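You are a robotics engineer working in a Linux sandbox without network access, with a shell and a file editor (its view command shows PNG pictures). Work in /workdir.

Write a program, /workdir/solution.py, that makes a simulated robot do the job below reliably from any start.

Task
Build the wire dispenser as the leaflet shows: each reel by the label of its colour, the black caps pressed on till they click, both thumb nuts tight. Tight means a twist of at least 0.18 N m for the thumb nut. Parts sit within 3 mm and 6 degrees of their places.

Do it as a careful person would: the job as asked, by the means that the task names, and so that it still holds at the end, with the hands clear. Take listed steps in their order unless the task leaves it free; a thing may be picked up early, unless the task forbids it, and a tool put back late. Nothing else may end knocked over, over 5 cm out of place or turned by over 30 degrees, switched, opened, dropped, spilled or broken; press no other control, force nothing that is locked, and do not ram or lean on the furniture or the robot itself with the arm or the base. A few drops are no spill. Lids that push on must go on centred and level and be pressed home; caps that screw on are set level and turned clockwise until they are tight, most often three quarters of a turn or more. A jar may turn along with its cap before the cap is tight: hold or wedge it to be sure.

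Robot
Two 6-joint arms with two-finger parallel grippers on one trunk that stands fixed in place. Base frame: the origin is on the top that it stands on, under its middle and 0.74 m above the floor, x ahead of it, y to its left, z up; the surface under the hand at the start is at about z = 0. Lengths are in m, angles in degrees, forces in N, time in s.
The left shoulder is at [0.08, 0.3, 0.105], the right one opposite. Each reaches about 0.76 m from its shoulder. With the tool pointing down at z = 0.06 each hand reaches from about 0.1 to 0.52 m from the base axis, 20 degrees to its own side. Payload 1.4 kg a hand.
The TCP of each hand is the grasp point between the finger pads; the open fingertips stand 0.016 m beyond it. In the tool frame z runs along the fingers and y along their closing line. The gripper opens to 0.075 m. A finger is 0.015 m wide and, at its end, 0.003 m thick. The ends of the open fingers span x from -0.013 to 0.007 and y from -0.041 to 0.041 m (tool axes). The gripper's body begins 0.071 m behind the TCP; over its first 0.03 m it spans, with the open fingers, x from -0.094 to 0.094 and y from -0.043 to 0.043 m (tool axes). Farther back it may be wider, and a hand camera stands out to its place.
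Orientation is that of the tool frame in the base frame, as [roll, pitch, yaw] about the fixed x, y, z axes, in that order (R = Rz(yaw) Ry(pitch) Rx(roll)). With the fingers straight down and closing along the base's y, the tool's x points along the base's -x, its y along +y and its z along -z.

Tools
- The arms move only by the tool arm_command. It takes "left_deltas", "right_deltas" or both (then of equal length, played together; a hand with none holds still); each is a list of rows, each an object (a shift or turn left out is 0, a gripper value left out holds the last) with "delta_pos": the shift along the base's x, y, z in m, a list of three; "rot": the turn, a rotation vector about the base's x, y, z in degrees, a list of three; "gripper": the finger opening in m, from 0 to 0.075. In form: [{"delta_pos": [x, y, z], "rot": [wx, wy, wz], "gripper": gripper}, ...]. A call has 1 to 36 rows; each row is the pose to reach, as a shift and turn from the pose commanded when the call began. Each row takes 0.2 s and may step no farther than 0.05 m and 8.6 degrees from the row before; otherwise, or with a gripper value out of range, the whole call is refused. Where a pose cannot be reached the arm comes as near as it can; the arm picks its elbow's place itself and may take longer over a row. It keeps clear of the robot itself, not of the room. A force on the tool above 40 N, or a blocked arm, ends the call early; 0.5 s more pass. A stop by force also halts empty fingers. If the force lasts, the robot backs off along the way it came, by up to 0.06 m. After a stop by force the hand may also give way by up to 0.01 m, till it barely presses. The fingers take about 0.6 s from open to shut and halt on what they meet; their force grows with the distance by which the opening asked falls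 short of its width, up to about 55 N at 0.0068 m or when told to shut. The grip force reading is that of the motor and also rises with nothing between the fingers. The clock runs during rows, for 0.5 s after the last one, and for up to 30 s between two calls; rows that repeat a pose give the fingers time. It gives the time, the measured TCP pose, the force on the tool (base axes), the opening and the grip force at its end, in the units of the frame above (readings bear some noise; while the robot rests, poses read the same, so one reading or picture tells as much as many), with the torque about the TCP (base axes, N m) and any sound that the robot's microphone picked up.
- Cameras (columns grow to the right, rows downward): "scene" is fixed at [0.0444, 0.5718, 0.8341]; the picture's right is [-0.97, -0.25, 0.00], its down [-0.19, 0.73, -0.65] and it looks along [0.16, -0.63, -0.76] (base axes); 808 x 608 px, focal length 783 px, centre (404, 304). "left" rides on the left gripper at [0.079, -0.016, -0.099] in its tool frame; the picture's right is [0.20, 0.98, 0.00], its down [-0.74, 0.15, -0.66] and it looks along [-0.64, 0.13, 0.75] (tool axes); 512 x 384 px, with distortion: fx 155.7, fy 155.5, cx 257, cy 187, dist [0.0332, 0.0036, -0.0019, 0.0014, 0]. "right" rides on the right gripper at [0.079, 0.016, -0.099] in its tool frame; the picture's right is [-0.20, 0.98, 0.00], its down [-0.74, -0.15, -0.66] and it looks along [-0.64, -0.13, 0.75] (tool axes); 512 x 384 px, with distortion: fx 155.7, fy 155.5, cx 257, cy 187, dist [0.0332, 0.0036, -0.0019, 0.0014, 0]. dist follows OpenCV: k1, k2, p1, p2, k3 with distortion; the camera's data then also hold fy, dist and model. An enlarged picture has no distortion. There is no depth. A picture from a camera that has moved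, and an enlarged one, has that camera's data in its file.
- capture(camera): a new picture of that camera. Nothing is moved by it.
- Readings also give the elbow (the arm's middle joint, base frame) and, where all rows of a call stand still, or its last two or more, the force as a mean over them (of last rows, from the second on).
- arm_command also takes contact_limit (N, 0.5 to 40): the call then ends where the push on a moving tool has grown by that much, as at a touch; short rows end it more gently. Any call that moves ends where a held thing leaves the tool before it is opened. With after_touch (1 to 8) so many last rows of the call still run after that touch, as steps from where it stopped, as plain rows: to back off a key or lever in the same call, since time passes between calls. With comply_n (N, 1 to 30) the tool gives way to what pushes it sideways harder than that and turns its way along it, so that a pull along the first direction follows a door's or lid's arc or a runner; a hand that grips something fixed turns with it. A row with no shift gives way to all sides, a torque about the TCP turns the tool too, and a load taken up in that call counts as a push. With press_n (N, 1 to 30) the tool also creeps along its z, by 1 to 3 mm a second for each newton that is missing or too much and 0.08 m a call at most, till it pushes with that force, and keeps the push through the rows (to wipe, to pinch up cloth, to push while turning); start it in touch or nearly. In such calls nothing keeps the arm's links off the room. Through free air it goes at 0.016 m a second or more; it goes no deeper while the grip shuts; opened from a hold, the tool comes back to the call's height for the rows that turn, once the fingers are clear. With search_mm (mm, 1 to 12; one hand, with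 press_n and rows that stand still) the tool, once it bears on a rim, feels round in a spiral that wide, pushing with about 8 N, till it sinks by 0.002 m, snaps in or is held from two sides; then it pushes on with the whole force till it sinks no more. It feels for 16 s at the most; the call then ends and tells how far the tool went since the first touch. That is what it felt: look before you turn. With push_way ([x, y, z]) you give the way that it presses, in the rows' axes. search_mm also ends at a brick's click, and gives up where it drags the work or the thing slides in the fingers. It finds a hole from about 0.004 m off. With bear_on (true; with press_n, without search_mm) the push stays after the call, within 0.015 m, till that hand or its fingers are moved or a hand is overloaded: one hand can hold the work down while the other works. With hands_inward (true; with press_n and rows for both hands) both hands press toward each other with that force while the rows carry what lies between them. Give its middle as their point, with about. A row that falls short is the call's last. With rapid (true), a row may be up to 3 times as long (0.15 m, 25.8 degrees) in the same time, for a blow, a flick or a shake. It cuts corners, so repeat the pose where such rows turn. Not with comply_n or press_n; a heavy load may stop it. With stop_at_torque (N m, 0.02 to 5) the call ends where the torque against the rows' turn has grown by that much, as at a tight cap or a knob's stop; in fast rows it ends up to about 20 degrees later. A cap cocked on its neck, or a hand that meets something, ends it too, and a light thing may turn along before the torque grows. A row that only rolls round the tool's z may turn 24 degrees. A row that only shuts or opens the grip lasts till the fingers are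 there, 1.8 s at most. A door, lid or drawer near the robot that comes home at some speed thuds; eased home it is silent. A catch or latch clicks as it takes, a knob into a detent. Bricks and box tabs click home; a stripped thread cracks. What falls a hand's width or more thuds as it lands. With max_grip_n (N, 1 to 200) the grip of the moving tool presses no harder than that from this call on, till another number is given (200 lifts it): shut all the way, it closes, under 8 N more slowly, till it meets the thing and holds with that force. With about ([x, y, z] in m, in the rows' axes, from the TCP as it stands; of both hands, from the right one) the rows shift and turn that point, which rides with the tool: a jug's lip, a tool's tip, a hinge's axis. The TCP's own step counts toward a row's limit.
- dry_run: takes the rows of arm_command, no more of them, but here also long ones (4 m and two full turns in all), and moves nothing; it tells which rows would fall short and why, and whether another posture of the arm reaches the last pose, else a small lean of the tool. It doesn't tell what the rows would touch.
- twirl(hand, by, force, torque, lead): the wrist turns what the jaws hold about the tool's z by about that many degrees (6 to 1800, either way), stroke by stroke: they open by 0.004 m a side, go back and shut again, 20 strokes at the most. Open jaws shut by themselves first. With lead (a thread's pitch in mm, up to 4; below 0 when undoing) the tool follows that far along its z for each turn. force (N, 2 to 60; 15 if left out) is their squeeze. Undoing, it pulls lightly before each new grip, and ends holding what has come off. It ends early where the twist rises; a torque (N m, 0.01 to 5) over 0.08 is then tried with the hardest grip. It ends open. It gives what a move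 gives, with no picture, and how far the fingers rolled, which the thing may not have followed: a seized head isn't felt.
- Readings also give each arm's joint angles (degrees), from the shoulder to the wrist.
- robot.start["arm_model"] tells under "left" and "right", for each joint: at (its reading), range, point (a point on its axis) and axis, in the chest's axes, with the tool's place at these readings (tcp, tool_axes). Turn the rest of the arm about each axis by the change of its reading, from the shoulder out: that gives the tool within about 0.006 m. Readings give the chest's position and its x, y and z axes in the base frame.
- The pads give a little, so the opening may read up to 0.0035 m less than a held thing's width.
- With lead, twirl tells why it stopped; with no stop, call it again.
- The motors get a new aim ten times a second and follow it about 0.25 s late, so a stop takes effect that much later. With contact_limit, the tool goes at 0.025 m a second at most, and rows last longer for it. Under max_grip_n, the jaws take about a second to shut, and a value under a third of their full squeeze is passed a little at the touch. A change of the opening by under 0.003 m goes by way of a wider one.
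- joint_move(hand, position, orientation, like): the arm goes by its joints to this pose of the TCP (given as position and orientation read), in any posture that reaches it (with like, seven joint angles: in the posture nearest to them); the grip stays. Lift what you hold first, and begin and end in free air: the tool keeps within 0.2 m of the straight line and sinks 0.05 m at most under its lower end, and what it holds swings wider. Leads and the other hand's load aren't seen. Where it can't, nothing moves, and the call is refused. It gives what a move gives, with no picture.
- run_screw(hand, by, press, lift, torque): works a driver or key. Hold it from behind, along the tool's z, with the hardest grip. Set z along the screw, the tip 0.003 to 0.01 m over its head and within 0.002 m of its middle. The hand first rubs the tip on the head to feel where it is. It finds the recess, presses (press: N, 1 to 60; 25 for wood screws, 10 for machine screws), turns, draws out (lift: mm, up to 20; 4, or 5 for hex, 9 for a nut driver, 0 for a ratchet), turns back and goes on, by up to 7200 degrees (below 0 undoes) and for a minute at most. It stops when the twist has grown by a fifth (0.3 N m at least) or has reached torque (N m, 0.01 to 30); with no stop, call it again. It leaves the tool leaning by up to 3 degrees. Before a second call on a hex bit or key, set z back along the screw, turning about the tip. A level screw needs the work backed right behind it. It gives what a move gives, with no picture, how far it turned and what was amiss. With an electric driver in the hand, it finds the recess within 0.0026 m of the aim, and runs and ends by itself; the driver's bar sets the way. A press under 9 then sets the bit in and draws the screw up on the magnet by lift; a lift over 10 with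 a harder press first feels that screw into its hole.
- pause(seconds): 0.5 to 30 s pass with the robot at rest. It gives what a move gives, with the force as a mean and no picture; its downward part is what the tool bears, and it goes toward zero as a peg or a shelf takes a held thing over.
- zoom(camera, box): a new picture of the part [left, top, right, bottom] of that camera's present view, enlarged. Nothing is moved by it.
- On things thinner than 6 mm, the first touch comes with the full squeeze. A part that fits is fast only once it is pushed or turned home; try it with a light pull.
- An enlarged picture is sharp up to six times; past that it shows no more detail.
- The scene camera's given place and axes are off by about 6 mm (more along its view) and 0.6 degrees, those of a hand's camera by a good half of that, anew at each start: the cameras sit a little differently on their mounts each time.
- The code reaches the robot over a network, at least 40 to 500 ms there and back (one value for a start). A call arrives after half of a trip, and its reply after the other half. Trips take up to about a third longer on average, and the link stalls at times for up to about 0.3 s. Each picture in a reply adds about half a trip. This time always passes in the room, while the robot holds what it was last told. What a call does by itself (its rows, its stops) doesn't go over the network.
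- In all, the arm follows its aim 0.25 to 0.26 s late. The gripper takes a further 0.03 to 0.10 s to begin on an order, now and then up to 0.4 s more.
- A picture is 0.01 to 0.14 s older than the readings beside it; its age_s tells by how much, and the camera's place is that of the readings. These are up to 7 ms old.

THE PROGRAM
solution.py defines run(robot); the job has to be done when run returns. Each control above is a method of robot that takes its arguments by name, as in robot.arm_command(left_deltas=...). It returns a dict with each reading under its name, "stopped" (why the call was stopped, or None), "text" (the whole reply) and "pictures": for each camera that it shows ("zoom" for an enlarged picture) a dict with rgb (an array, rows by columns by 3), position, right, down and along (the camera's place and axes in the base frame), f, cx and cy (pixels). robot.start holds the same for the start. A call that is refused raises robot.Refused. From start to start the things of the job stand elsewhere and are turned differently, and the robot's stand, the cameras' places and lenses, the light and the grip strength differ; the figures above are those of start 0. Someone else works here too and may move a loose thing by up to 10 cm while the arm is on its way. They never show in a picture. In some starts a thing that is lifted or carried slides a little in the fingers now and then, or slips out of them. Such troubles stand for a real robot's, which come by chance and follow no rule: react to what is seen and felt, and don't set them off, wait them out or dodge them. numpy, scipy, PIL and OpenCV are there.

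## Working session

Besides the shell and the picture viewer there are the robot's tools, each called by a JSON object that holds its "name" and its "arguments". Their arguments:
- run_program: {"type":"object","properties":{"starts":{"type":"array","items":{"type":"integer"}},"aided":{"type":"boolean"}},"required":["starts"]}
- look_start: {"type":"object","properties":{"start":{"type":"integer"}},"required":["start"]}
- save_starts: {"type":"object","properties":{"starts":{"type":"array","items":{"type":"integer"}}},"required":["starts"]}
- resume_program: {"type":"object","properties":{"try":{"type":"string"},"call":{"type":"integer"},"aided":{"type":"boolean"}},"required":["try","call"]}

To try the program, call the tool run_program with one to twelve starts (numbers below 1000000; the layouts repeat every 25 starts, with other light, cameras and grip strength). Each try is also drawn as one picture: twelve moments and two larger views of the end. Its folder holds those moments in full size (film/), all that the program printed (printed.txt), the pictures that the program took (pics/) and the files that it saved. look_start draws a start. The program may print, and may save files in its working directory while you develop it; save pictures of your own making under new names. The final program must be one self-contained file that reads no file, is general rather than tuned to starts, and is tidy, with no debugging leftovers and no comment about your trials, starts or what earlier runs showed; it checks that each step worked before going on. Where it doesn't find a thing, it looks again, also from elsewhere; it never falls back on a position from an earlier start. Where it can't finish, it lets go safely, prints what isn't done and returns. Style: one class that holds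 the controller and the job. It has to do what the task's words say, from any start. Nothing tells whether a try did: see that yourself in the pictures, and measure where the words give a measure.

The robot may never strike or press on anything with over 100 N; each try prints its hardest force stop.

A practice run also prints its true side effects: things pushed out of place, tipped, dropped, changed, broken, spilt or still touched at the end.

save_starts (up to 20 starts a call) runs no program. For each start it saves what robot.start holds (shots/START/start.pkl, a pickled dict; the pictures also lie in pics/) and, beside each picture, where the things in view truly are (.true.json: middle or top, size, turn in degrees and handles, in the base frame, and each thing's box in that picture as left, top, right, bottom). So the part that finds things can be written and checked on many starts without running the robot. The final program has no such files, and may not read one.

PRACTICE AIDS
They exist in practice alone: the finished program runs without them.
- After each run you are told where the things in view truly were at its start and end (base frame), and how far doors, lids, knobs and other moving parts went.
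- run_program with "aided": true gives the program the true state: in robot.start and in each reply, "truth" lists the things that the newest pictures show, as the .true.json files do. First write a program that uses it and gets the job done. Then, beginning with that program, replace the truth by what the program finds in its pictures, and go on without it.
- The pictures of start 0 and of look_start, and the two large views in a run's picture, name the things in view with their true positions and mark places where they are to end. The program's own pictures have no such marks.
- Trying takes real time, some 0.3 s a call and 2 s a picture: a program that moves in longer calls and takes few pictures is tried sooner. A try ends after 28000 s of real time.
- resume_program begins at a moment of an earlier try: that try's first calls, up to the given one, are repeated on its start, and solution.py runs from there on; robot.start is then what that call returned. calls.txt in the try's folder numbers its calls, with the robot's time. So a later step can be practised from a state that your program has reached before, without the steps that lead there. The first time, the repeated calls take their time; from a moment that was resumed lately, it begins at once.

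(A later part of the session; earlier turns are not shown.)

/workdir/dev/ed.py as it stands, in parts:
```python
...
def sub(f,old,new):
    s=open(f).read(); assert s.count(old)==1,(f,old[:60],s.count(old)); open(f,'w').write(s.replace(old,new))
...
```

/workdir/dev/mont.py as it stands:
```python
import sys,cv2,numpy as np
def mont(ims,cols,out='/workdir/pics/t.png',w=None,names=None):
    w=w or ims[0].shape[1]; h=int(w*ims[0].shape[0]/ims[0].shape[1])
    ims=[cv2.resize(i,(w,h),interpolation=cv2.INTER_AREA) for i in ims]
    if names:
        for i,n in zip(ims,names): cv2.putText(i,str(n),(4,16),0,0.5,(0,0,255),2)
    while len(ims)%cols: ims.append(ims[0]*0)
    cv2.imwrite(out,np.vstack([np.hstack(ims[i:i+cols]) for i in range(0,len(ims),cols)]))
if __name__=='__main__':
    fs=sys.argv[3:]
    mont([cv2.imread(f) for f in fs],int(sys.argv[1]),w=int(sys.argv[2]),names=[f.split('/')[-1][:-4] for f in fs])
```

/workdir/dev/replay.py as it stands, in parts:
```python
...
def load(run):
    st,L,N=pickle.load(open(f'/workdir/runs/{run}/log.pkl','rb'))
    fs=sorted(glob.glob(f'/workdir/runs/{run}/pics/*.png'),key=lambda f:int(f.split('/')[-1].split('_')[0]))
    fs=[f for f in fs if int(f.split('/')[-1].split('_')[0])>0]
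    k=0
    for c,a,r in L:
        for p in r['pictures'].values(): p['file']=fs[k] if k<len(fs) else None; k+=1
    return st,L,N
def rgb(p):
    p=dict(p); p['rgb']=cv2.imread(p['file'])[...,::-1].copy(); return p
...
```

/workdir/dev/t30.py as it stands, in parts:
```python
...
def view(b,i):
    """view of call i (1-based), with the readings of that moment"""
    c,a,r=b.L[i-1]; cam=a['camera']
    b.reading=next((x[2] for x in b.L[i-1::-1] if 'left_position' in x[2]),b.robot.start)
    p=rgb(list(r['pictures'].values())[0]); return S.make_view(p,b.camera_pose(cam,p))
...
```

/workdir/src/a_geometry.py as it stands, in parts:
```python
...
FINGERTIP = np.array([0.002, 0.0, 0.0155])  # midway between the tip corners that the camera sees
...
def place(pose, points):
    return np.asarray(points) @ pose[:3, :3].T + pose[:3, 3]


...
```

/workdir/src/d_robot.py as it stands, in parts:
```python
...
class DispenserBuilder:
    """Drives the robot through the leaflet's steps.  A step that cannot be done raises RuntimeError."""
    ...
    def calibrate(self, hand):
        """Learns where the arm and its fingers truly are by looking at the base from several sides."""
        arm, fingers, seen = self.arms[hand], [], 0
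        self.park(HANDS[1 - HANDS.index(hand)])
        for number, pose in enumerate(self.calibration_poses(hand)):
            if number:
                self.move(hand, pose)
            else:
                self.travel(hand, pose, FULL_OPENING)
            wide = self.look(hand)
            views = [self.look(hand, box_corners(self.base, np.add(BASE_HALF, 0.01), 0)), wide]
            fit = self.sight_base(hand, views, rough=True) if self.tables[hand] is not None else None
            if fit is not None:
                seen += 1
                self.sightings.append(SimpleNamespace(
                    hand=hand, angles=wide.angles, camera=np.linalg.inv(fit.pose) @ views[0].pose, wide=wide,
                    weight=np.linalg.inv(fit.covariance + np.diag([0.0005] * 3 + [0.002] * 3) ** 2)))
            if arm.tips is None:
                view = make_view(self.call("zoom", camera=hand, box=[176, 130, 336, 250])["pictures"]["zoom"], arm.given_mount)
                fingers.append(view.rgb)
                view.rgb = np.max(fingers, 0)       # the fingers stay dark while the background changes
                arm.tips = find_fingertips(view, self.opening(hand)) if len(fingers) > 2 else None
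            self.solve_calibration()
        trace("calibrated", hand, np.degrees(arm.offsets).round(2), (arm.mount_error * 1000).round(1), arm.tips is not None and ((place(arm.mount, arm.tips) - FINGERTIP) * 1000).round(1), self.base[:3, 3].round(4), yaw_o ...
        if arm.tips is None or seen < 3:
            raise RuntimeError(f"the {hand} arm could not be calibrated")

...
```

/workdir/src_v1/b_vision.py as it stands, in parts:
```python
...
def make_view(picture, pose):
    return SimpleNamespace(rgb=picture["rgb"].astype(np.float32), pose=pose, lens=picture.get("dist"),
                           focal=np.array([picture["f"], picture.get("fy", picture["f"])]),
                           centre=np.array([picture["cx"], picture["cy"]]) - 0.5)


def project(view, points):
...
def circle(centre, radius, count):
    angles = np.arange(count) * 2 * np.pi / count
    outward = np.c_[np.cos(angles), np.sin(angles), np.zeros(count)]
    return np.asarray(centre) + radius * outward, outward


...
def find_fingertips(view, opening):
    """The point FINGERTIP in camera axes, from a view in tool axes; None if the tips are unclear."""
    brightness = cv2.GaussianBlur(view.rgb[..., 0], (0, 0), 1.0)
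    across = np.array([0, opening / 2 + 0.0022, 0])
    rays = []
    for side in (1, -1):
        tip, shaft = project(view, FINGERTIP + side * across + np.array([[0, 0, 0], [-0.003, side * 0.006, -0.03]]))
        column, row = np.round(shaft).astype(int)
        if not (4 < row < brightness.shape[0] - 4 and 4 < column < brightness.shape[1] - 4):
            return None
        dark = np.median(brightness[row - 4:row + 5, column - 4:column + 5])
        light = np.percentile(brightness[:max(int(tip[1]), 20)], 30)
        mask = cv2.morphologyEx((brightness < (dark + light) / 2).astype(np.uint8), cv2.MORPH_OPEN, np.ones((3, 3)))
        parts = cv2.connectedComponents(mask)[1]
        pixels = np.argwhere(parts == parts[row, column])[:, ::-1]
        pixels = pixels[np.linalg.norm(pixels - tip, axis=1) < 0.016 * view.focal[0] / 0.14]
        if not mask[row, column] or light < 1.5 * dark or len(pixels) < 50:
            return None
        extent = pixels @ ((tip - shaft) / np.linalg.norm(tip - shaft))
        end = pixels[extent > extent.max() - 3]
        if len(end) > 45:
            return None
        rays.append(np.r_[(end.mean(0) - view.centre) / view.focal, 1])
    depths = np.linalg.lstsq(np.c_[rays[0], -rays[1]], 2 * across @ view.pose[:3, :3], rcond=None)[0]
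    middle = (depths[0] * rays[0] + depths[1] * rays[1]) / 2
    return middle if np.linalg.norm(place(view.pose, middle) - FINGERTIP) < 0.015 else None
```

```bash
cd /workdir && sed -n 260,500p src/e_job.py; cat dev/hook.py dev/build.py dev/t30.py dev/t31.py dev/f.sh dev/pic.py dev/ed.py dev/replay.py
```

```text
            self.move(held.hand, frame(spot + UP * 0.005 - rotation @ held.grip[:3, 3], rotation), stride=0.008)
        if not self.lost_grip():
            self.press(held.hand, 3, 5)
            where = self.tool(held.hand) @ held.grip
            self.remember([loose_part(held.kind, level_frame(where[:3, 3] * [1, 1, 0], yaw_of(where)))])
            self.let_go(held.kind.height + 0.015)

    def fetch(self, step):
        """Gets the step's part into a hand that can fit it, by way of the table if need be."""
        kind, placings = step.kind, self.placings(step)
        search = self.search(kind)
        least = next(search)
        for _ in range(14):
            while not self.likeliest(kind, least):
                least = next(search, None)
                if least is None:
                    raise RuntimeError(f"no loose {kind.name} was found")
            self.pick_up(self.likeliest(kind, least), placings)
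            if self.held is not None and not self.lost_grip():
                if (self.held.hand, self.held.lean) in placings:
                    return placings[self.held.hand, self.held.lean]
                self.set_aside({hand for hand, _ in placings})
            if self.lost_grip():
                trace("LOST", kind.name)
                self.let_go(0.01)
                self.survey()
        raise RuntimeError(f"no {kind.name} could be picked up")

    # ------------------------------------------------------------ fitting

    def measure_held(self):
        """Updates how the held part sits in the fingers; tells whether it was seen well."""
        held, kind = self.held, self.held.kind
        view = self.look(held.hand, box_corners(self.tool(held.hand) @ held.grip, extent(kind) + 0.005, kind.height))
        view.pose = self.arms[held.hand].mount

        def behind_fingers(points):
            return (np.abs(points[:, 1]) > 0.8 * kind.radius) & (points[:, 0] < 0.012) & (points[:, 0] > -0.09)

        doubt, fits = [0.003, 0.001, 0.003, 0.015, 0.1, 0.015], []
        for x, z in ((0, 0), (0, 4), (4, 0), (-4, 0), (0, -4), (0, 8), (4, 4), (-4, 4)):
            fits.append(fit_part([view], kind, frame((x / 1000, 0, z / 1000)) @ held.grip, doubt, behind_fingers))
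            if fits[-1].share > 0.85:
                break
        fit = max(fits, key=lambda fit: fit.share)
        trace("held", round(fit.share, 2), len(fits), (fit.pose[:3, 3] * 1000).round(1), ((fit.pose - held.grip)[:3, 3] * 1000).round(1), np.degrees(fit.step[3:]).round(1))
        if fit.share > 0.5:
            held.grip = fit.pose
        return fit.share > 0.5

    def seen_seat(self, hand, step):
        """The step's seat as the hand camera sees it just now, for the arm's present readings."""
        near = self.base @ frame((min(step.seat[0, 3], 0) / 2 - 0.005, step.seat[1, 3] * 0.8, 0))
        views = [self.look(hand, box_corners(near, (0.035, 0.07), 0)), self.look(hand)]
        fit = self.sight_base(hand, views)
        drift = self.camera_pose(hand) @ np.linalg.inv(views[0].pose)
        return drift @ (self.base if fit is None else fit.pose) @ step.seat

    def sight_seat(self, step):
        """How far the held part's seat lies from it, and the tool pose that would put it there."""
        held = self.held
        self.measure_held()
        seat, tool = self.seen_seat(held.hand, step), self.tool(held.hand)
        part = tool @ held.grip
        upright, error = np.cross(part[:3, 2], seat[:3, 2]), seat[:3, 3] - part[:3, 3]
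        if held.kind.length:
            upright = upright + UP * np.radians(wrapped(yaw_of(seat) - yaw_of(part), 180))
        elif np.linalg.norm(upright) < np.radians(2.5):
            upright = np.zeros(3)
        seated = nudged(tool, np.r_[error, upright], part[:3, 3])
        if not reaches(self.arms[held.hand], raised(seated, step.rise + 0.005)):
            seated = frame(error) @ tool
        trace("line", (error * 1000).round(1), np.degrees(upright).round(1), self.reading[held.hand + "_ft_force"])
        return SimpleNamespace(height=-error[2], aside=np.linalg.norm(error[:2]) + held.kind.length / 2 * abs(upright[2]), pose=seated)

    def line_up(self, step):
        """Brings the held part's hole just over its post."""
        for tries_left in range(5, -1, -1):
            sight = self.sight_seat(step)
            if self.lost_grip() or not tries_left or (sight.aside < 0.0008 and sight.height < step.rise + 0.007):
                return sight
            self.settle(self.held.hand, raised(sight.pose, step.rise + 0.004), 0.0005)

    def press(self, hand, force, rows=6, **options):
        down = self.read_pose(hand)[:3, :3] @ self.tool(hand)[:3, :3].T @ -UP
        return self.call("arm_command", **{hand + "_deltas": [{}] * rows}, press_n=force, push_way=down.tolist(), **options)

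    def slide_on(self, step, height):
        """Pushes the held part down its post, feeling for the way where it catches; tells whether it went."""
        hand = self.held.hand
        self.press(hand, 5, int(np.clip(height / 0.003, 2, 30)) + 2)
        for tries_left in range(2, -1, -1):
            home = not self.lost_grip() and self.sight_seat(step).height < step.slack
            if home or self.lost_grip() or not tries_left:
                return home
            self.press(hand, 8, search_mm=3)

    def put_on(self, step):
        """Gets the held part on its post, lifting it off again where it will not go; tells whether it went."""
        for _ in range(3):
            sight = None if self.lost_grip() else self.line_up(step)
            if self.lost_grip():
                return False
            if self.slide_on(step, sight.height):
                return True
            self.move(self.held.hand, raised(sight.pose, step.rise + 0.008), stride=0.01)
        return False

    def press_cap(self):
        """Presses the held cap ever harder till it clicks."""
        self.grip(self.held.hand, 0, 200)
        for force in (12, 18, 24):
            if not self.clicked and not self.lost_grip():
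                self.press(self.held.hand, force, 8)

    def screw_on(self, step):
        """Turns the held nut down its stud; tells whether two strokes in a row were stopped by its twist."""
        hand, stops = self.held.hand, 0
        seat = self.seen_seat(hand, step)[:3, 3]
        start = grasp_pose(NUT, seat + UP * 0.001, azimuth_of(self.arms[hand], seat) + STROKE, self.held.lean)
        for _ in range(18):
            self.grip(hand, 0, NUT_GRIP)
            if self.lost_grip():
                break
            reply = self.move(hand, *swept(self.tool(hand), seat, -2 * STROKE, 30), stop_at_torque=NUT_TORQUE)
            stops = stops + 1 if "torque grew" in reply["text"] else 0
            trace("  stroke", round(yaw_of(self.tool(hand))), (place(self.tool(hand), FINGERTIP) - seat).round(4) * 1000, self.reading[hand + "_moment"], self.reading[hand + "_ft_force"], self.opening(hand))
            if stops == 2 or self.lost_grip():
                break
            self.grip(hand, NUT.opening)
            back = (yaw_of(start) - yaw_of(self.tool(hand)) + 20) % 360 - 20
            self.move(hand, *swept(start, seat, -back, int(abs(back) / 7) + 1)[::-1], start)
            self.settle(hand, start, 0.0015)
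        return stops == 2

    def make_fast(self, step):
        """Presses a cap home or tightens a nut; tells whether the part needs no more of that."""
        holding = self.held is not None and not self.lost_grip()
        if step.kind is CAP:
            if holding:
                self.press_cap()
            return self.clicked
        return step.kind is not NUT or (holding and self.screw_on(step))

    def inspect(self, step, placing):
        """The part that is on the step's post, with its height over the seat; None if there is none."""
        kind, hand = step.kind, placing.hand
        for second_look in (False, True):
            if second_look or np.linalg.norm(self.miss(hand, placing.pose)[:2]) > 0.02:
                self.travel(hand, raised(placing.pose, step.rise + 0.02), FULL_OPENING)
            seat = self.seen_seat(hand, step)
            view = self.look(hand, box_corners(seat, extent(kind) + 0.006, kind.height + step.rise * second_look))
            fits = [fit_part([view], kind, raised(seat, up), [0.0005, 0.0005, 0.004, 0.02, 0.02, 0.02])
                    for up in np.arange(0, step.rise + 0.002 if second_look else 0.005, 0.004)]
            fit = max(fits, key=lambda fit: fit.share)
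            trace("seated", kind.name, round(fit.share, 2), ((fit.pose - seat)[:3, 3] * 1000).round(1), np.degrees(fit.step[3:]).round(1))
            if fit.share > 0.55:
                return SimpleNamespace(kind=kind, pose=fit.pose, height=(fit.pose - seat)[2, 3])
        return None

    def finish(self, step, placing):
        """Works the part home and lets go; tells whether it is then seen in its place, or lost."""
        for _ in range(4):
            fast = self.make_fast(step)
            if self.held is not None:
                self.let_go(step.kind.height + 0.012)
            part = self.inspect(step, placing)
            if part is None or (fast and part.height < 0.0024):
                return part is not None
            self.grip(placing.hand, step.kind.opening)
            if self.close_on(part, placing):
                self.slide_on(step, part.height)
        raise RuntimeError(f"the {step.kind.name} will not go home")

    def fit(self, step):
        """Does one step of the leaflet, afresh where the part is lost or will not go on."""
        for _ in range(6):
            placing = self.fetch(step)
            self.clicked = False
            self.travel(placing.hand, raised(placing.pose, step.rise + 0.01))
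            if not self.put_on(step) and not self.lost_grip():
                self.set_aside({placing.hand})
                if self.held is None:
                    continue
            if self.finish(step, placing):
                self.fitted.append(SimpleNamespace(kind=step.kind, pose=self.base @ step.seat))
                return
            trace("LOST", step.kind.name)
            self.survey()
        raise RuntimeError(f"the {step.kind.name} would not go on")

    # ------------------------------------------------------------ the job

    def steps(self):
        """The leaflet's steps.  rise is how far the post stands over the seat, slack how high a loose part may rest."""
        def step(kind, point, height, post_top, yaw=0, slack=0.004):
            return SimpleNamespace(kind=kind, seat=level_frame((*point, height), yaw), rise=post_top - height, slack=slack)

        return ([step(WASHER, point, 0, SPINDLE_TOP) for point in SPINDLES]
                + [step(REELS[colour], point, WASHER.height, SPINDLE_TOP) for colour, point in zip(self.labels, SPINDLES)]
                + [step(CAP, point, SPINDLE_SHOULDER, SPINDLE_TOP, slack=0.006) for point in SPINDLES]
                + [step(ROLLER, point, 0, PIN_TOP) for point in PINS]
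                + [step(GUARD, np.mean(STUDS, 0), COLLAR_TOP, STUD_TOP, yaw=90)]
                + [step(NUT, point, COLLAR_TOP + GUARD.height, STUD_TOP, slack=0.008) for point in STUDS])

    def build(self):
        self.get_bearings()
        for step in self.steps():
            trace("=====", step.kind.name, step.seat[:2, 3], self.reading["time"])
            self.fit(step)

    def put_away(self):
        """Sets down whatever is still in a hand."""
        if self.held is not None and not self.lost_grip():
            self.set_aside(HANDS)

    def withdraw(self):
        if self.held is not None:
            self.let_go(0.03)
        for hand in HANDS:
            self.park(hand)

    def work(self):
        for stage in (self.build, self.put_away, self.withdraw):
            try:
                stage()
            except (RuntimeError, np.linalg.LinAlgError, self.robot.Refused) as trouble:
                print(f"Stopped: {trouble}.")
        undone = [step.kind.name for step in self.steps()[len(self.fitted):]]
        print("Not fitted: " + ", ".join(undone) + "." if undone else "The wire dispenser is built.")


def run(robot):
    DispenserBuilder(robot).work()

# ---- practice logging
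import pickle as _pickle, traceback as _tb, re as _re, time as _time
_ST0={}; _LOG=[]; _NOTES=[]; _PIC=[0]
_call=DispenserBuilder.call
def _logged(self,control,**k):
    r=_call(self,control,**k)
    rr=dict(r); rr['pictures']={c:{a:b for a,b in p.items() if a!='rgb'} for c,p in r['pictures'].items()}
    _LOG.append((control,k,rr))
    extra=[l for l in r['text'].split('\n') if not l.startswith(('left_','right_','chest','time','left joints','right joints','stops so far'))]
    if control not in('zoom','capture','dry_run') and (extra or r['stopped']): print(f'  #{len(_LOG)} t={r.get("time")} {control}:',str(r['stopped'])[:30],'|',' | '.join(extra)[:500])
    return r
DispenserBuilder.call=_logged
def note(**k): _NOTES.append(dict(k,call=len(_LOG)))
def trace(*a): print(f'[{len(_LOG)}]',*a)
_init=DispenserBuilder.__init__
def _init2(self,robot): _init(self,robot); _S.append(self)
_S=[]; DispenserBuilder.__init__=_init2
_run=run
def run(robot):
    np.set_printoptions(suppress=True,linewidth=200,legacy='1.25')
    try: _run(robot)
    except Exception: print(_tb.format_exc())
    finally:
        st=_ST0 or dict(robot.start)
        s=_S[0]; _NOTES.append(dict(what='state',arms=s.arms,base=s.base,bare=s.bare,tables=s.tables,scene=s.scene_pose,labels=s.labels))
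        _pickle.dump((st,_LOG,_NOTES),open('log.pkl','wb'))
        print('cpu',round(_time.process_time())); print("."*1200)
"""build.py [dev files...]: with no arguments the trace() lines are dropped (final build)."""
import sys,glob,re
src=''.join(open(f).read() for f in sorted(glob.glob('/workdir/src/*.py')))
if len(sys.argv)==1: src=''.join(l for l in src.splitlines(True) if not l.strip().startswith('trace('))
for f in sys.argv[1:]: src+=open('/workdir/dev/'+f+'.py').read()
open('/workdir/solution.py','w').write(src); compile(src,'solution.py','exec')
from replay import *
import solution as S
from mont import mont
def builder(run):
    st,L,N=load(run)
    class R: start=st
    b=S.DispenserBuilder(R()); s=N[-1]
    b.arms,b.base,b.bare,b.tables,b.scene_pose,b.labels=(s[k] for k in('arms','base','bare','tables','scene','labels'))
    b.base_shape=S.base_outline(b.labels); b.L=L
    return b
def view(b,i):
    """view of call i (1-based), with the readings of that moment"""
    c,a,r=b.L[i-1]; cam=a['camera']
    b.reading=next((x[2] for x in b.L[i-1::-1] if 'left_position' in x[2]),b.robot.start)
    p=rgb(list(r['pictures'].values())[0]); return S.make_view(p,b.camera_pose(cam,p))
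if __name__=='__main__':
    b=builder('014_start29'); ims=[]
    for name,xy,z in (('guard',(.454,-.439),.018),('guard',(.455,-.48),.018),('nut',(.2675+.007,-.530),.014),('cap',(.303,-.393),.016),('cap',(.384,-.354),.016),('table',(.33,-.5),0)):
        for i in range(57,72):
            v=view(b,i); px=S.project(v,np.array([*xy,z]))
            if 20<px[0]<v.rgb.shape[1]-20 and 20<px[1]<v.rgb.shape[0]-20:
                c=S.top_view(v,S.ground_grid(xy,(.002,.002),z,.001)).reshape(-1,3); print(name,i,np.median(c,0),np.median(S.shades(c,b.tables['scene']),0).round(2)); 
                x,y=px.astype(int); ims.append(cv2.resize(cv2.getRectSubPix(v.rgb[...,::-1].astype(np.uint8),(200,150),(int(x),int(y))),(400,300))); break
    b=builder('014_start25')
    for i in (174-3,175,176,177,178,236):
        r=b.L[i-1][2]
        if r['pictures']: ims.append(cv2.resize(cv2.imread(list(r['pictures'].values())[0]['file']),(400,300)))
    mont(ims,3)
from t30 import *
ims=[];names=[]
for run,hand in (('014_start26','left'),('014_start27','right')):
    st,L,N=load(run)
    F=[cv2.imread(r['pictures']['zoom']['file']) for c,a,r in L if c=='zoom' and a['box']==[176,130,336,250] and a['camera']==hand]
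    ims+=[F[0],F[3],np.max(F,0)]; names+=[run]*3; print(len(F))
mont(ims,3,names=names)
f () 
{ 
    grep -v '^\.\.\.\.' runs/014_start$1/printed.txt | awk -v a=$2 -v b=$3 '{ if (match($0,/^\[[0-9]+\]/)) n=substr($0,2,RLENGTH-2)+0; else if (match($0,/^  #[0-9]+/)) n=substr($0,4,RLENGTH-3)+0; if(n>=a&&n<=b) print}' | sed 's/; the commanded pose.*//' | cut -c1-${4:-150}
}
"""pic.py run call call ... : montage of the pictures taken in these calls (1-based)"""
import sys
from replay import *
from mont import mont
st,L,N=load(sys.argv[1])
ims=[];names=[]
for a in sys.argv[2:]:
    if ':' in a:
        lo,hi=map(int,a.split(':')); idx=range(lo,hi+1)
    else: idx=[int(a)]
    for i in idx:
        for p in L[i-1][2]['pictures'].values():
            ims.append(cv2.imread(p['file'])); names.append(i)
n=len(ims); cols=1 if n==1 else 2 if n<=4 else 3 if n<=9 else 4
mont([cv2.resize(i,(512,384)) if n>1 else i for i in ims],cols,w=None if cols<4 else 400,names=names)
print(n)
A,B,C,D,J=('/workdir/src/'+n+'.py' for n in('a_geometry','b_vision','c_parts','d_robot','e_job'))
def sub(f,old,new):
    s=open(f).read(); assert s.count(old)==1,(f,old[:60],s.count(old)); open(f,'w').write(s.replace(old,new))
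def between(f,a,b,new):
    s=open(f).read(); i=s.index(a); j=s.index(b,i+1); open(f,'w').write(s[:i]+new+s[j:])
import pickle,sys,glob,cv2,numpy as np
sys.path.insert(0,'/workdir')
np.set_printoptions(suppress=True,linewidth=200)
def load(run):
    st,L,N=pickle.load(open(f'/workdir/runs/{run}/log.pkl','rb'))
    fs=sorted(glob.glob(f'/workdir/runs/{run}/pics/*.png'),key=lambda f:int(f.split('/')[-1].split('_')[0]))
    fs=[f for f in fs if int(f.split('/')[-1].split('_')[0])>0]
    k=0
    for c,a,r in L:
        for p in r['pictures'].values(): p['file']=fs[k] if k<len(fs) else None; k+=1
    return st,L,N
def rgb(p):
    p=dict(p); p['rgb']=cv2.imread(p['file'])[...,::-1].copy(); return p
class Replay:
    def __init__(s,run): s.start,s.L,s.N=load(run); s.i=0
    def __getattr__(s,name):
        def f(**k):
            c,a,r=s.L[s.i]; s.i+=1
            assert c==name,(s.i,c,name)
            r=dict(r); r['pictures']={n:rgb(p) for n,p in r['pictures'].items()}; return r
        return f
```

```bash
cd /workdir/dev && cat > t32.py <<'EOF'
from t30 import *
import glob,os
def dbg(view, opening):
    FT=S.FINGERTIP
    brightness = cv2.GaussianBlur(view.rgb[..., 0], (0, 0), 1.0)
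    across = np.array([0, opening / 2 + 0.0022, 0]); out=[]; rays=[]
    vis=view.rgb[...,::-1].astype(np.uint8).copy()
    for side in (1, -1):
        tip, shaft = S.project(view, FT + side * across + np.array([[0, 0, 0], [-0.003, side * 0.006, -0.03]]))
        column, row = np.round(shaft).astype(int)
        cv2.circle(vis,tuple(np.round(tip).astype(int)),3,(0,0,255)); cv2.circle(vis,(column,row),3,(0,255,0))
        if not (4 < row < brightness.shape[0] - 4 and 4 < column < brightness.shape[1] - 4): out.append('outside'); continue
        dark = np.median(brightness[row - 4:row + 5, column - 4:column + 5])
        light = np.percentile(brightness[:max(int(tip[1]), 20)], 30)
        mask = cv2.morphologyEx((brightness < (dark + light) / 2).astype(np.uint8), cv2.MORPH_OPEN, np.ones((3, 3)))
        parts = cv2.connectedComponents(mask)[1]
        pixels = np.argwhere(parts == parts[row, column])[:, ::-1]
        pixels = pixels[np.linalg.norm(pixels - tip, axis=1) < 0.016 * view.focal[0] / 0.14]
        if len(pixels)==0: out.append('none'); continue
        extent = pixels @ ((tip - shaft) / np.linalg.norm(tip - shaft))
        end = pixels[extent > extent.max() - 3]
        out.append((int(mask[row,column]),int(dark),int(light),len(pixels),len(end),(end.mean(0)-tip).round(0)))
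        cv2.circle(vis,tuple(np.round(end.mean(0)).astype(int)),3,(255,0,0))
    return out,vis
ims=[];names=[]
for d in sorted(glob.glob('../runs/014_*')+glob.glob('../runs/012_*')+glob.glob('../runs/013_*')):
    run=os.path.basename(d); st,L,N=load(run)
    class R: start=st
    b=S.DispenserBuilder(R())
    for hand in S.HANDS:
        P=[rgb(r['pictures']['zoom']) for c,a,r in L if c=='zoom' and a['box']==[176,130,336,250] and a['camera']==hand]
        if not P: continue
        v=S.make_view(P[-1],b.arms[hand].given_mount); v.rgb=np.max([p['rgb'] for p in P],0).astype(np.float32)
        o,vis=dbg(v,.075); t=S.find_fingertips(v,.075)
        print(run,hand,len(P),o,None if t is None else ((S.place(v.pose,t)-S.FINGERTIP)*1000).round(1))
        if t is None or len(P)>3: ims.append(vis); names.append(run+hand)
mont(ims,3,names=names)
EOF
python3 t32.py
```

```text
014_start25 right 3 [(1, 51, 102, 1984, 27, array([-8., -6.])), (1, 36, 103, 2193, 29, array([-8., -4.]))] [ 1.9 -1.9  0.4]
014_start25 left 3 [(1, 49, 108, 3084, 27, array([  8., -19.])), (1, 55, 106, 2815, 28, array([ 14., -22.]))] [3.7 2.3 5.4]
014_start26 right 3 [(1, 62, 128, 2042, 31, array([-0., -9.])), (1, 59, 128, 2389, 23, array([-2., -6.]))] [2.1 0.2 0.5]
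014_start26 left 7 [(0, 208, 173, 4014, 15, array([  4., -56.])), (1, 63, 183, 1179, 31, array([-0., 12.]))] None
014_start27 right 7 [(0, 135, 124, 7017, 39, array([-22., -51.])), (1, 63, 134, 1703, 23, array([3., 5.]))] None
014_start28 right 3 [(1, 68, 121, 1786, 31, array([-3., -2.])), (1, 65, 121, 2072, 24, array([-1., -1.]))] [ 0.  -0.6  0.9]
014_start28 left 3 [(1, 72, 158, 2038, 27, array([16., -2.])), (1, 61, 165, 1910, 22, array([10., -4.]))] [ 3.2  3.  -2.3]
014_start29 right 3 [(1, 70, 147, 1858, 30, array([ 4., -7.])), (1, 68, 146, 2355, 27, array([ 6., -5.]))] [0.4 1.4 2. ]
014_start29 left 3 [(1, 67, 160, 2264, 27, array([-10.,  -4.])), (1, 70, 161, 1657, 27, array([-5., -2.]))] [-1.6 -2.   3. ]
014_start30 right 3 [(1, 86, 147, 1897, 31, array([ 15., -12.])), (1, 79, 151, 2651, 25, array([  4., -10.]))] [ 4.3  3.3 -2. ]
014_start30 left 3 [(1, 68, 170, 2835, 27, array([ -8., -13.])), (1, 73, 174, 2234, 26, array([  7., -13.]))] [-1.6  0.   9. ]
014_start32 right 3 [(1, 71, 136, 1711, 32, array([-1., -2.])), (1, 68, 138, 2184, 26, array([ 3., -2.]))] [-0.6  0.1  1.8]
014_start32 left 3 [(1, 62, 147, 2420, 28, array([-11.,  -6.])), (1, 64, 157, 1712, 27, array([-9., -6.]))] [ 0.1 -2.9  2. ]
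014_start33 right 3 [(1, 62, 130, 1907, 29, array([-10.,  -3.])), (1, 46, 128, 1845, 24, array([-14.,   1.]))] [ 2.5 -2.9 -2.3]
014_start33 left 3 [(1, 60, 143, 2623, 26, array([ -1., -10.])), (1, 59, 141, 2127, 28, array([  3., -11.]))] [1.1 0.1 3.5]
```

View /workdir/pics/t.png

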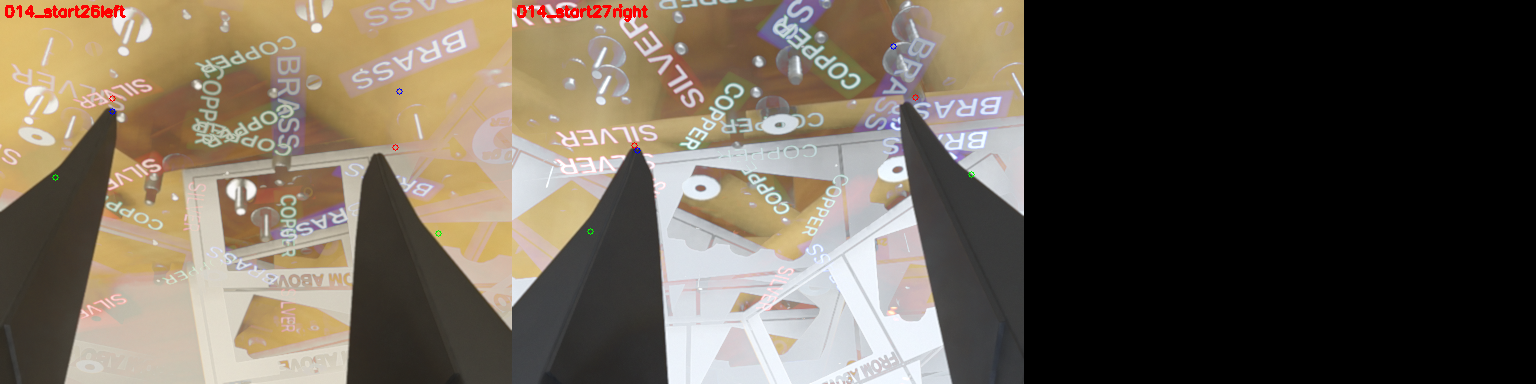

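```bash
cd /workdir/dev && cat > t33.py <<'EOF'
from t30 import *
import glob,os
ims=[];names=[]
for d in sorted(glob.glob('../runs/014_*')):
    run=os.path.basename(d); st,L,N=load(run)
    class R: start=st
    b=S.DispenserBuilder(R())
    for hand in S.HANDS:
        P=[rgb(r['pictures']['zoom']) for c,a,r in L if c=='zoom' and a['box']==[176,130,336,250] and a['camera']==hand]
        if not P: continue
        v=S.make_view(P[-1],b.arms[hand].given_mount); v.rgb=np.max([p['rgb'] for p in P[:3]],0).astype(np.float32)
        vis=v.rgb[...,::-1].astype(np.uint8).copy()
        for side in (1,-1):
            for off,col in (((0,0,0),(0,0,255)),((-0.003, side * 0.006, -0.03),(0,255,0)),((-0.004, side * 0.001, -0.035),(255,255,0)),((-0.008, side * 0.0, -0.045),(0,255,255))):
                p=S.project(v,S.FINGERTIP+[0,side*.0397,0]+off); cv2.circle(vis,tuple(np.round(p).astype(int)),5,col,2)
        ims.append(vis); names.append(run+hand)
mont(ims,4,w=400,names=names)
EOF
python3 t33.py
```

```text
(no output)
```

View /workdir/pics/t.png

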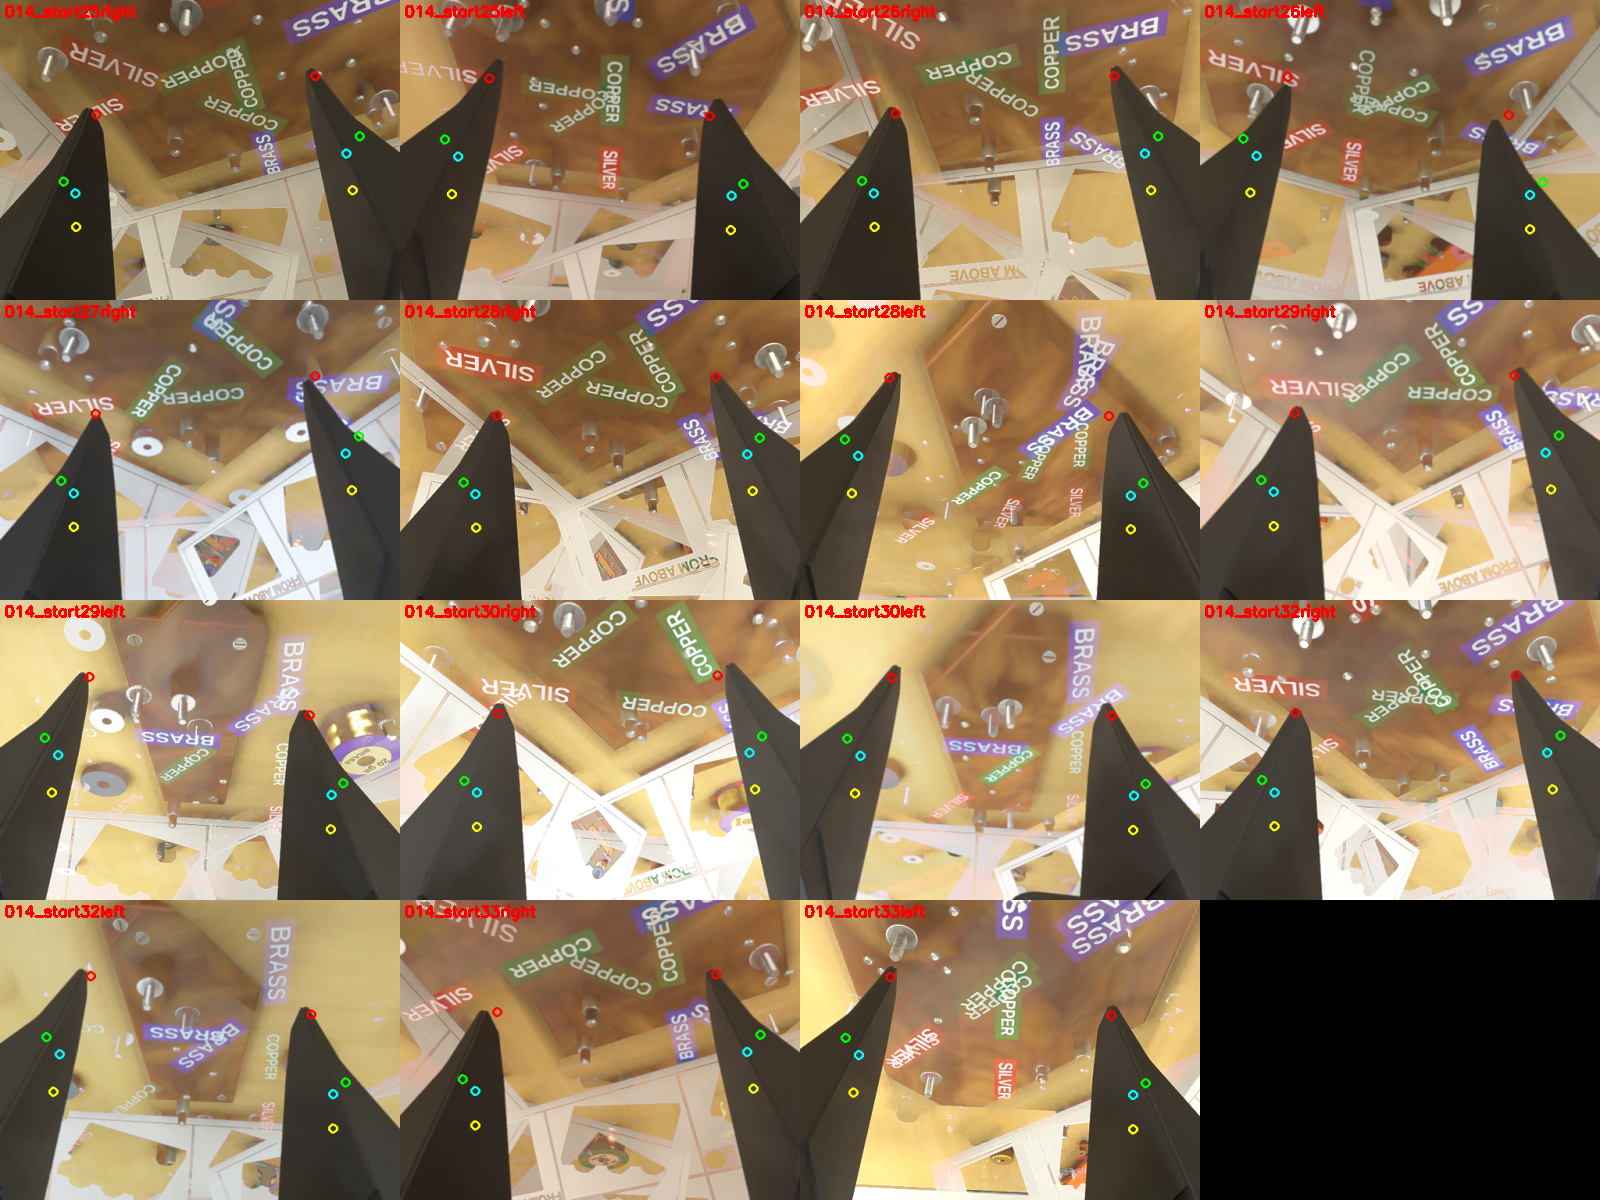

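```bash
cd /workdir && PYTHONPATH=dev python3 - <<'EOF'
from ed import *
sub(B,"""        tip, shaft = project(view, FINGERTIP + side * across + np.array([[0, 0, 0], [-0.003, side * 0.006, -0.03]]))
        column, row = np.round(shaft).astype(int)
        if not (4 < row < brightness.shape[0] - 4 and 4 < column < brightness.shape[1] - 4):
            return None
""","""        marks = np.array([[0, 0, 0], [-0.003, side * 0.006, -0.03], [-0.008, 0, -0.045]])
        tip, shaft, inside = project(view, FINGERTIP + side * across + marks)
        column, row = np.clip(np.round(inside).astype(int), 4, np.subtract(brightness.shape[::-1], 5))
""")
sub(B,"FINGERTIP) < 0.015 else None","FINGERTIP) < 0.02 else None")
sub(D,"if arm.tips is None or seen < 3:","if seen < 3:")
EOF
python3 dev/build.py hook; cd dev; python3 t32.py | awk '{print $1,$2,$(NF-3),$(NF-2),$(NF-1),$NF}'; cd ..; . dev/f.sh; f 28 765 830 170; cd dev; python3 pic.py 014_start28 776:803
```

```text
014_start25 right [ 1.9 -1.9 0.4]
014_start25 left -22.]))] [3.7 2.3 5.4]
014_start26 right -6.]))] [2.2 0.1 0.3]
014_start26 left 12.]))] [-8.8 -1.4 6.7]
014_start27 right 5.]))] [-5.1 -2. 4.5]
014_start28 right [ 0.1 -0.6 0.8]
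014_start28 left [ 3.2 3.1 -2.3]
014_start29 right [0.5 1.4 2. ]
014_start29 left [-1.6 -2. 3. ]
014_start30 right 4.3 3.3 -2. ]
014_start30 left -13.]))] [-1.7 -0. 9.1]
014_start32 right -2.]))] [-0.6 0.1 1.9]
014_start32 left [ 0.2 -2.8 1.8]
014_start33 right [ 2.6 -2.9 -2.3]
014_start33 left -11.]))] [0.9 0.3 3.9]
[765]     settle [-1.5 -1.2  1.6]
[766]     settle [-1.2 -0.1 -0.4]
  #768 t=1534.5 arm_command: stopped in row 3 (right hand): | stopped in row 3 (right hand): the torque grew by the amount asked
[768]   stroke -60 [-1.8 -3.5  4.4] [0.01, -0.28, -0.48] [1.3, 2.1, 3.3] 0.0249
[772] sight right 116 19 [ 0.51  0.52  1.15 12.31 10.11  2.1 ] [-3.  -0.5  0.4] [0.21 0.14 0.07]
[773] seated thumb nut 0.97 [-0.2 -0.1  0.2] [ 0.  -0.1 -0. ]
[773] ===== thumb nut [-0.052 -0.062] 1537.5
[773] pick thumb nut [ 0.284 -0.509  0.   ] right -43 6 0.0 direct
[776] loose thumb nut 1.0 [ 286.  -513.6    1.2] [-1.4  0.2  1.2] -0.0
[778] loose thumb nut 1.0 [ 285.8 -512.4    1.9] [-0.1  1.2  0.7] -0.0
[779]     settle [-0.3 -0.9 -0.3]
[780]     down [-0.5 -0.3  1.1]
[781]     down [ 0.7  0.4 -0.4]
[782] take -43 6 0.025 [0.5, 0.3, 0.2]
[785] held 0.54 8 [-0.8  0.1 17.8] [-0.9  0.1 -1. ] [ 0.  -1.2 -0. ]
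[787] sight right 167 57 [0.3  0.23 0.46 3.34 5.57 1.63] [-1.5 -0.6 -0.1] [ 0.06  0.11 -0.09]
[787] line [  0.5   0.5 -23.1] [0. 0. 0.] [-3.0, -0.8, -1.6]
[788]     settle [-1.7  0.2 -0. ]
[789]     settle [0.7 1.1 1. ]
[790]     settle [-0.4 -0.4  0.6]
[791] held 0.71 8 [-1.9  0.  19.3] [-1.1 -0.1  1.5] [-0.  -0.4  0. ]
[793] sight right 165 59 [0.26 0.22 0.46 3.35 5.54 1.64] [-1.7 -1.1 -0.4] [ 0.07  0.11 -0.11]
[793] line [  0.3  -1.3 -13.4] [0. 0. 0.] [-0.9, -0.4, 1.3]
[794]     settle [-0.7 -0.1 -0.6]
[795]     settle [ 1.4 -0.3  0.6]
[796]     settle [-0.2  0.7 -0.3]
[797] held 0.71 8 [-1.5  0.  18.5] [ 0.4 -0.  -0.8] [-0.  -0.6  0. ]
[799] sight right 155 50 [0.27 0.22 0.46 3.41 5.7  1.64] [-1.7 -0.6 -0.2] [ 0.02  0.08 -0.  ]
[799] line [  0.    0.6 -14.7] [0. 0. 0.] [0.1, -1.0, 0.9]
[801] held 0.7 8 [-2.5 -0.2 19.8] [-1.  -0.2  1.3] [-0.  -0.4  0. ]
[803] sight right 155 52 [0.22 0.21 0.41 2.99 5.25 1.68] [-2.2  0.1 -0.6] [0.05 0.16 0.09]
[803] line [-0.2 -0.6 -7.9] [0. 0. 0.] [1.5, 0.8, 10.8]
[805] sight right 157 54 [0.22 0.21 0.41 3.   5.27 1.69] [-2.2  0.1 -0.6] [0.07 0.16 0.09]
[807]   stroke 102 [ 3.8  6.2 11.6] [-0.2, 0.02, 0.08] [1.5, -0.9, 14.7] 0.025
[810]     settle [-1.4  0.1  2.7]
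[811]     settle [ 0.  -0.4 -0.2]
[816] sight right 164 55 [0.32 0.25 0.43 3.51 5.59 1.63] [-1.7 -0.9  0.2] [-0.01  0.07 -0.03]
[817] seated thumb nut 0.26 [-0.  -0.  -0.8] [ 0.  0. -0.]
[820] sight right 184 55 [0.39 0.26 0.49 3.54 6.34 1.67] [-1.5 -0.7 -0. ] [ 0.08  0.12 -0.  ]
[821] seated thumb nut 0.27 [ 0.  -0.   7.5] [ 0.1  0.  -0. ]
[821] LOST thumb nut
14
```

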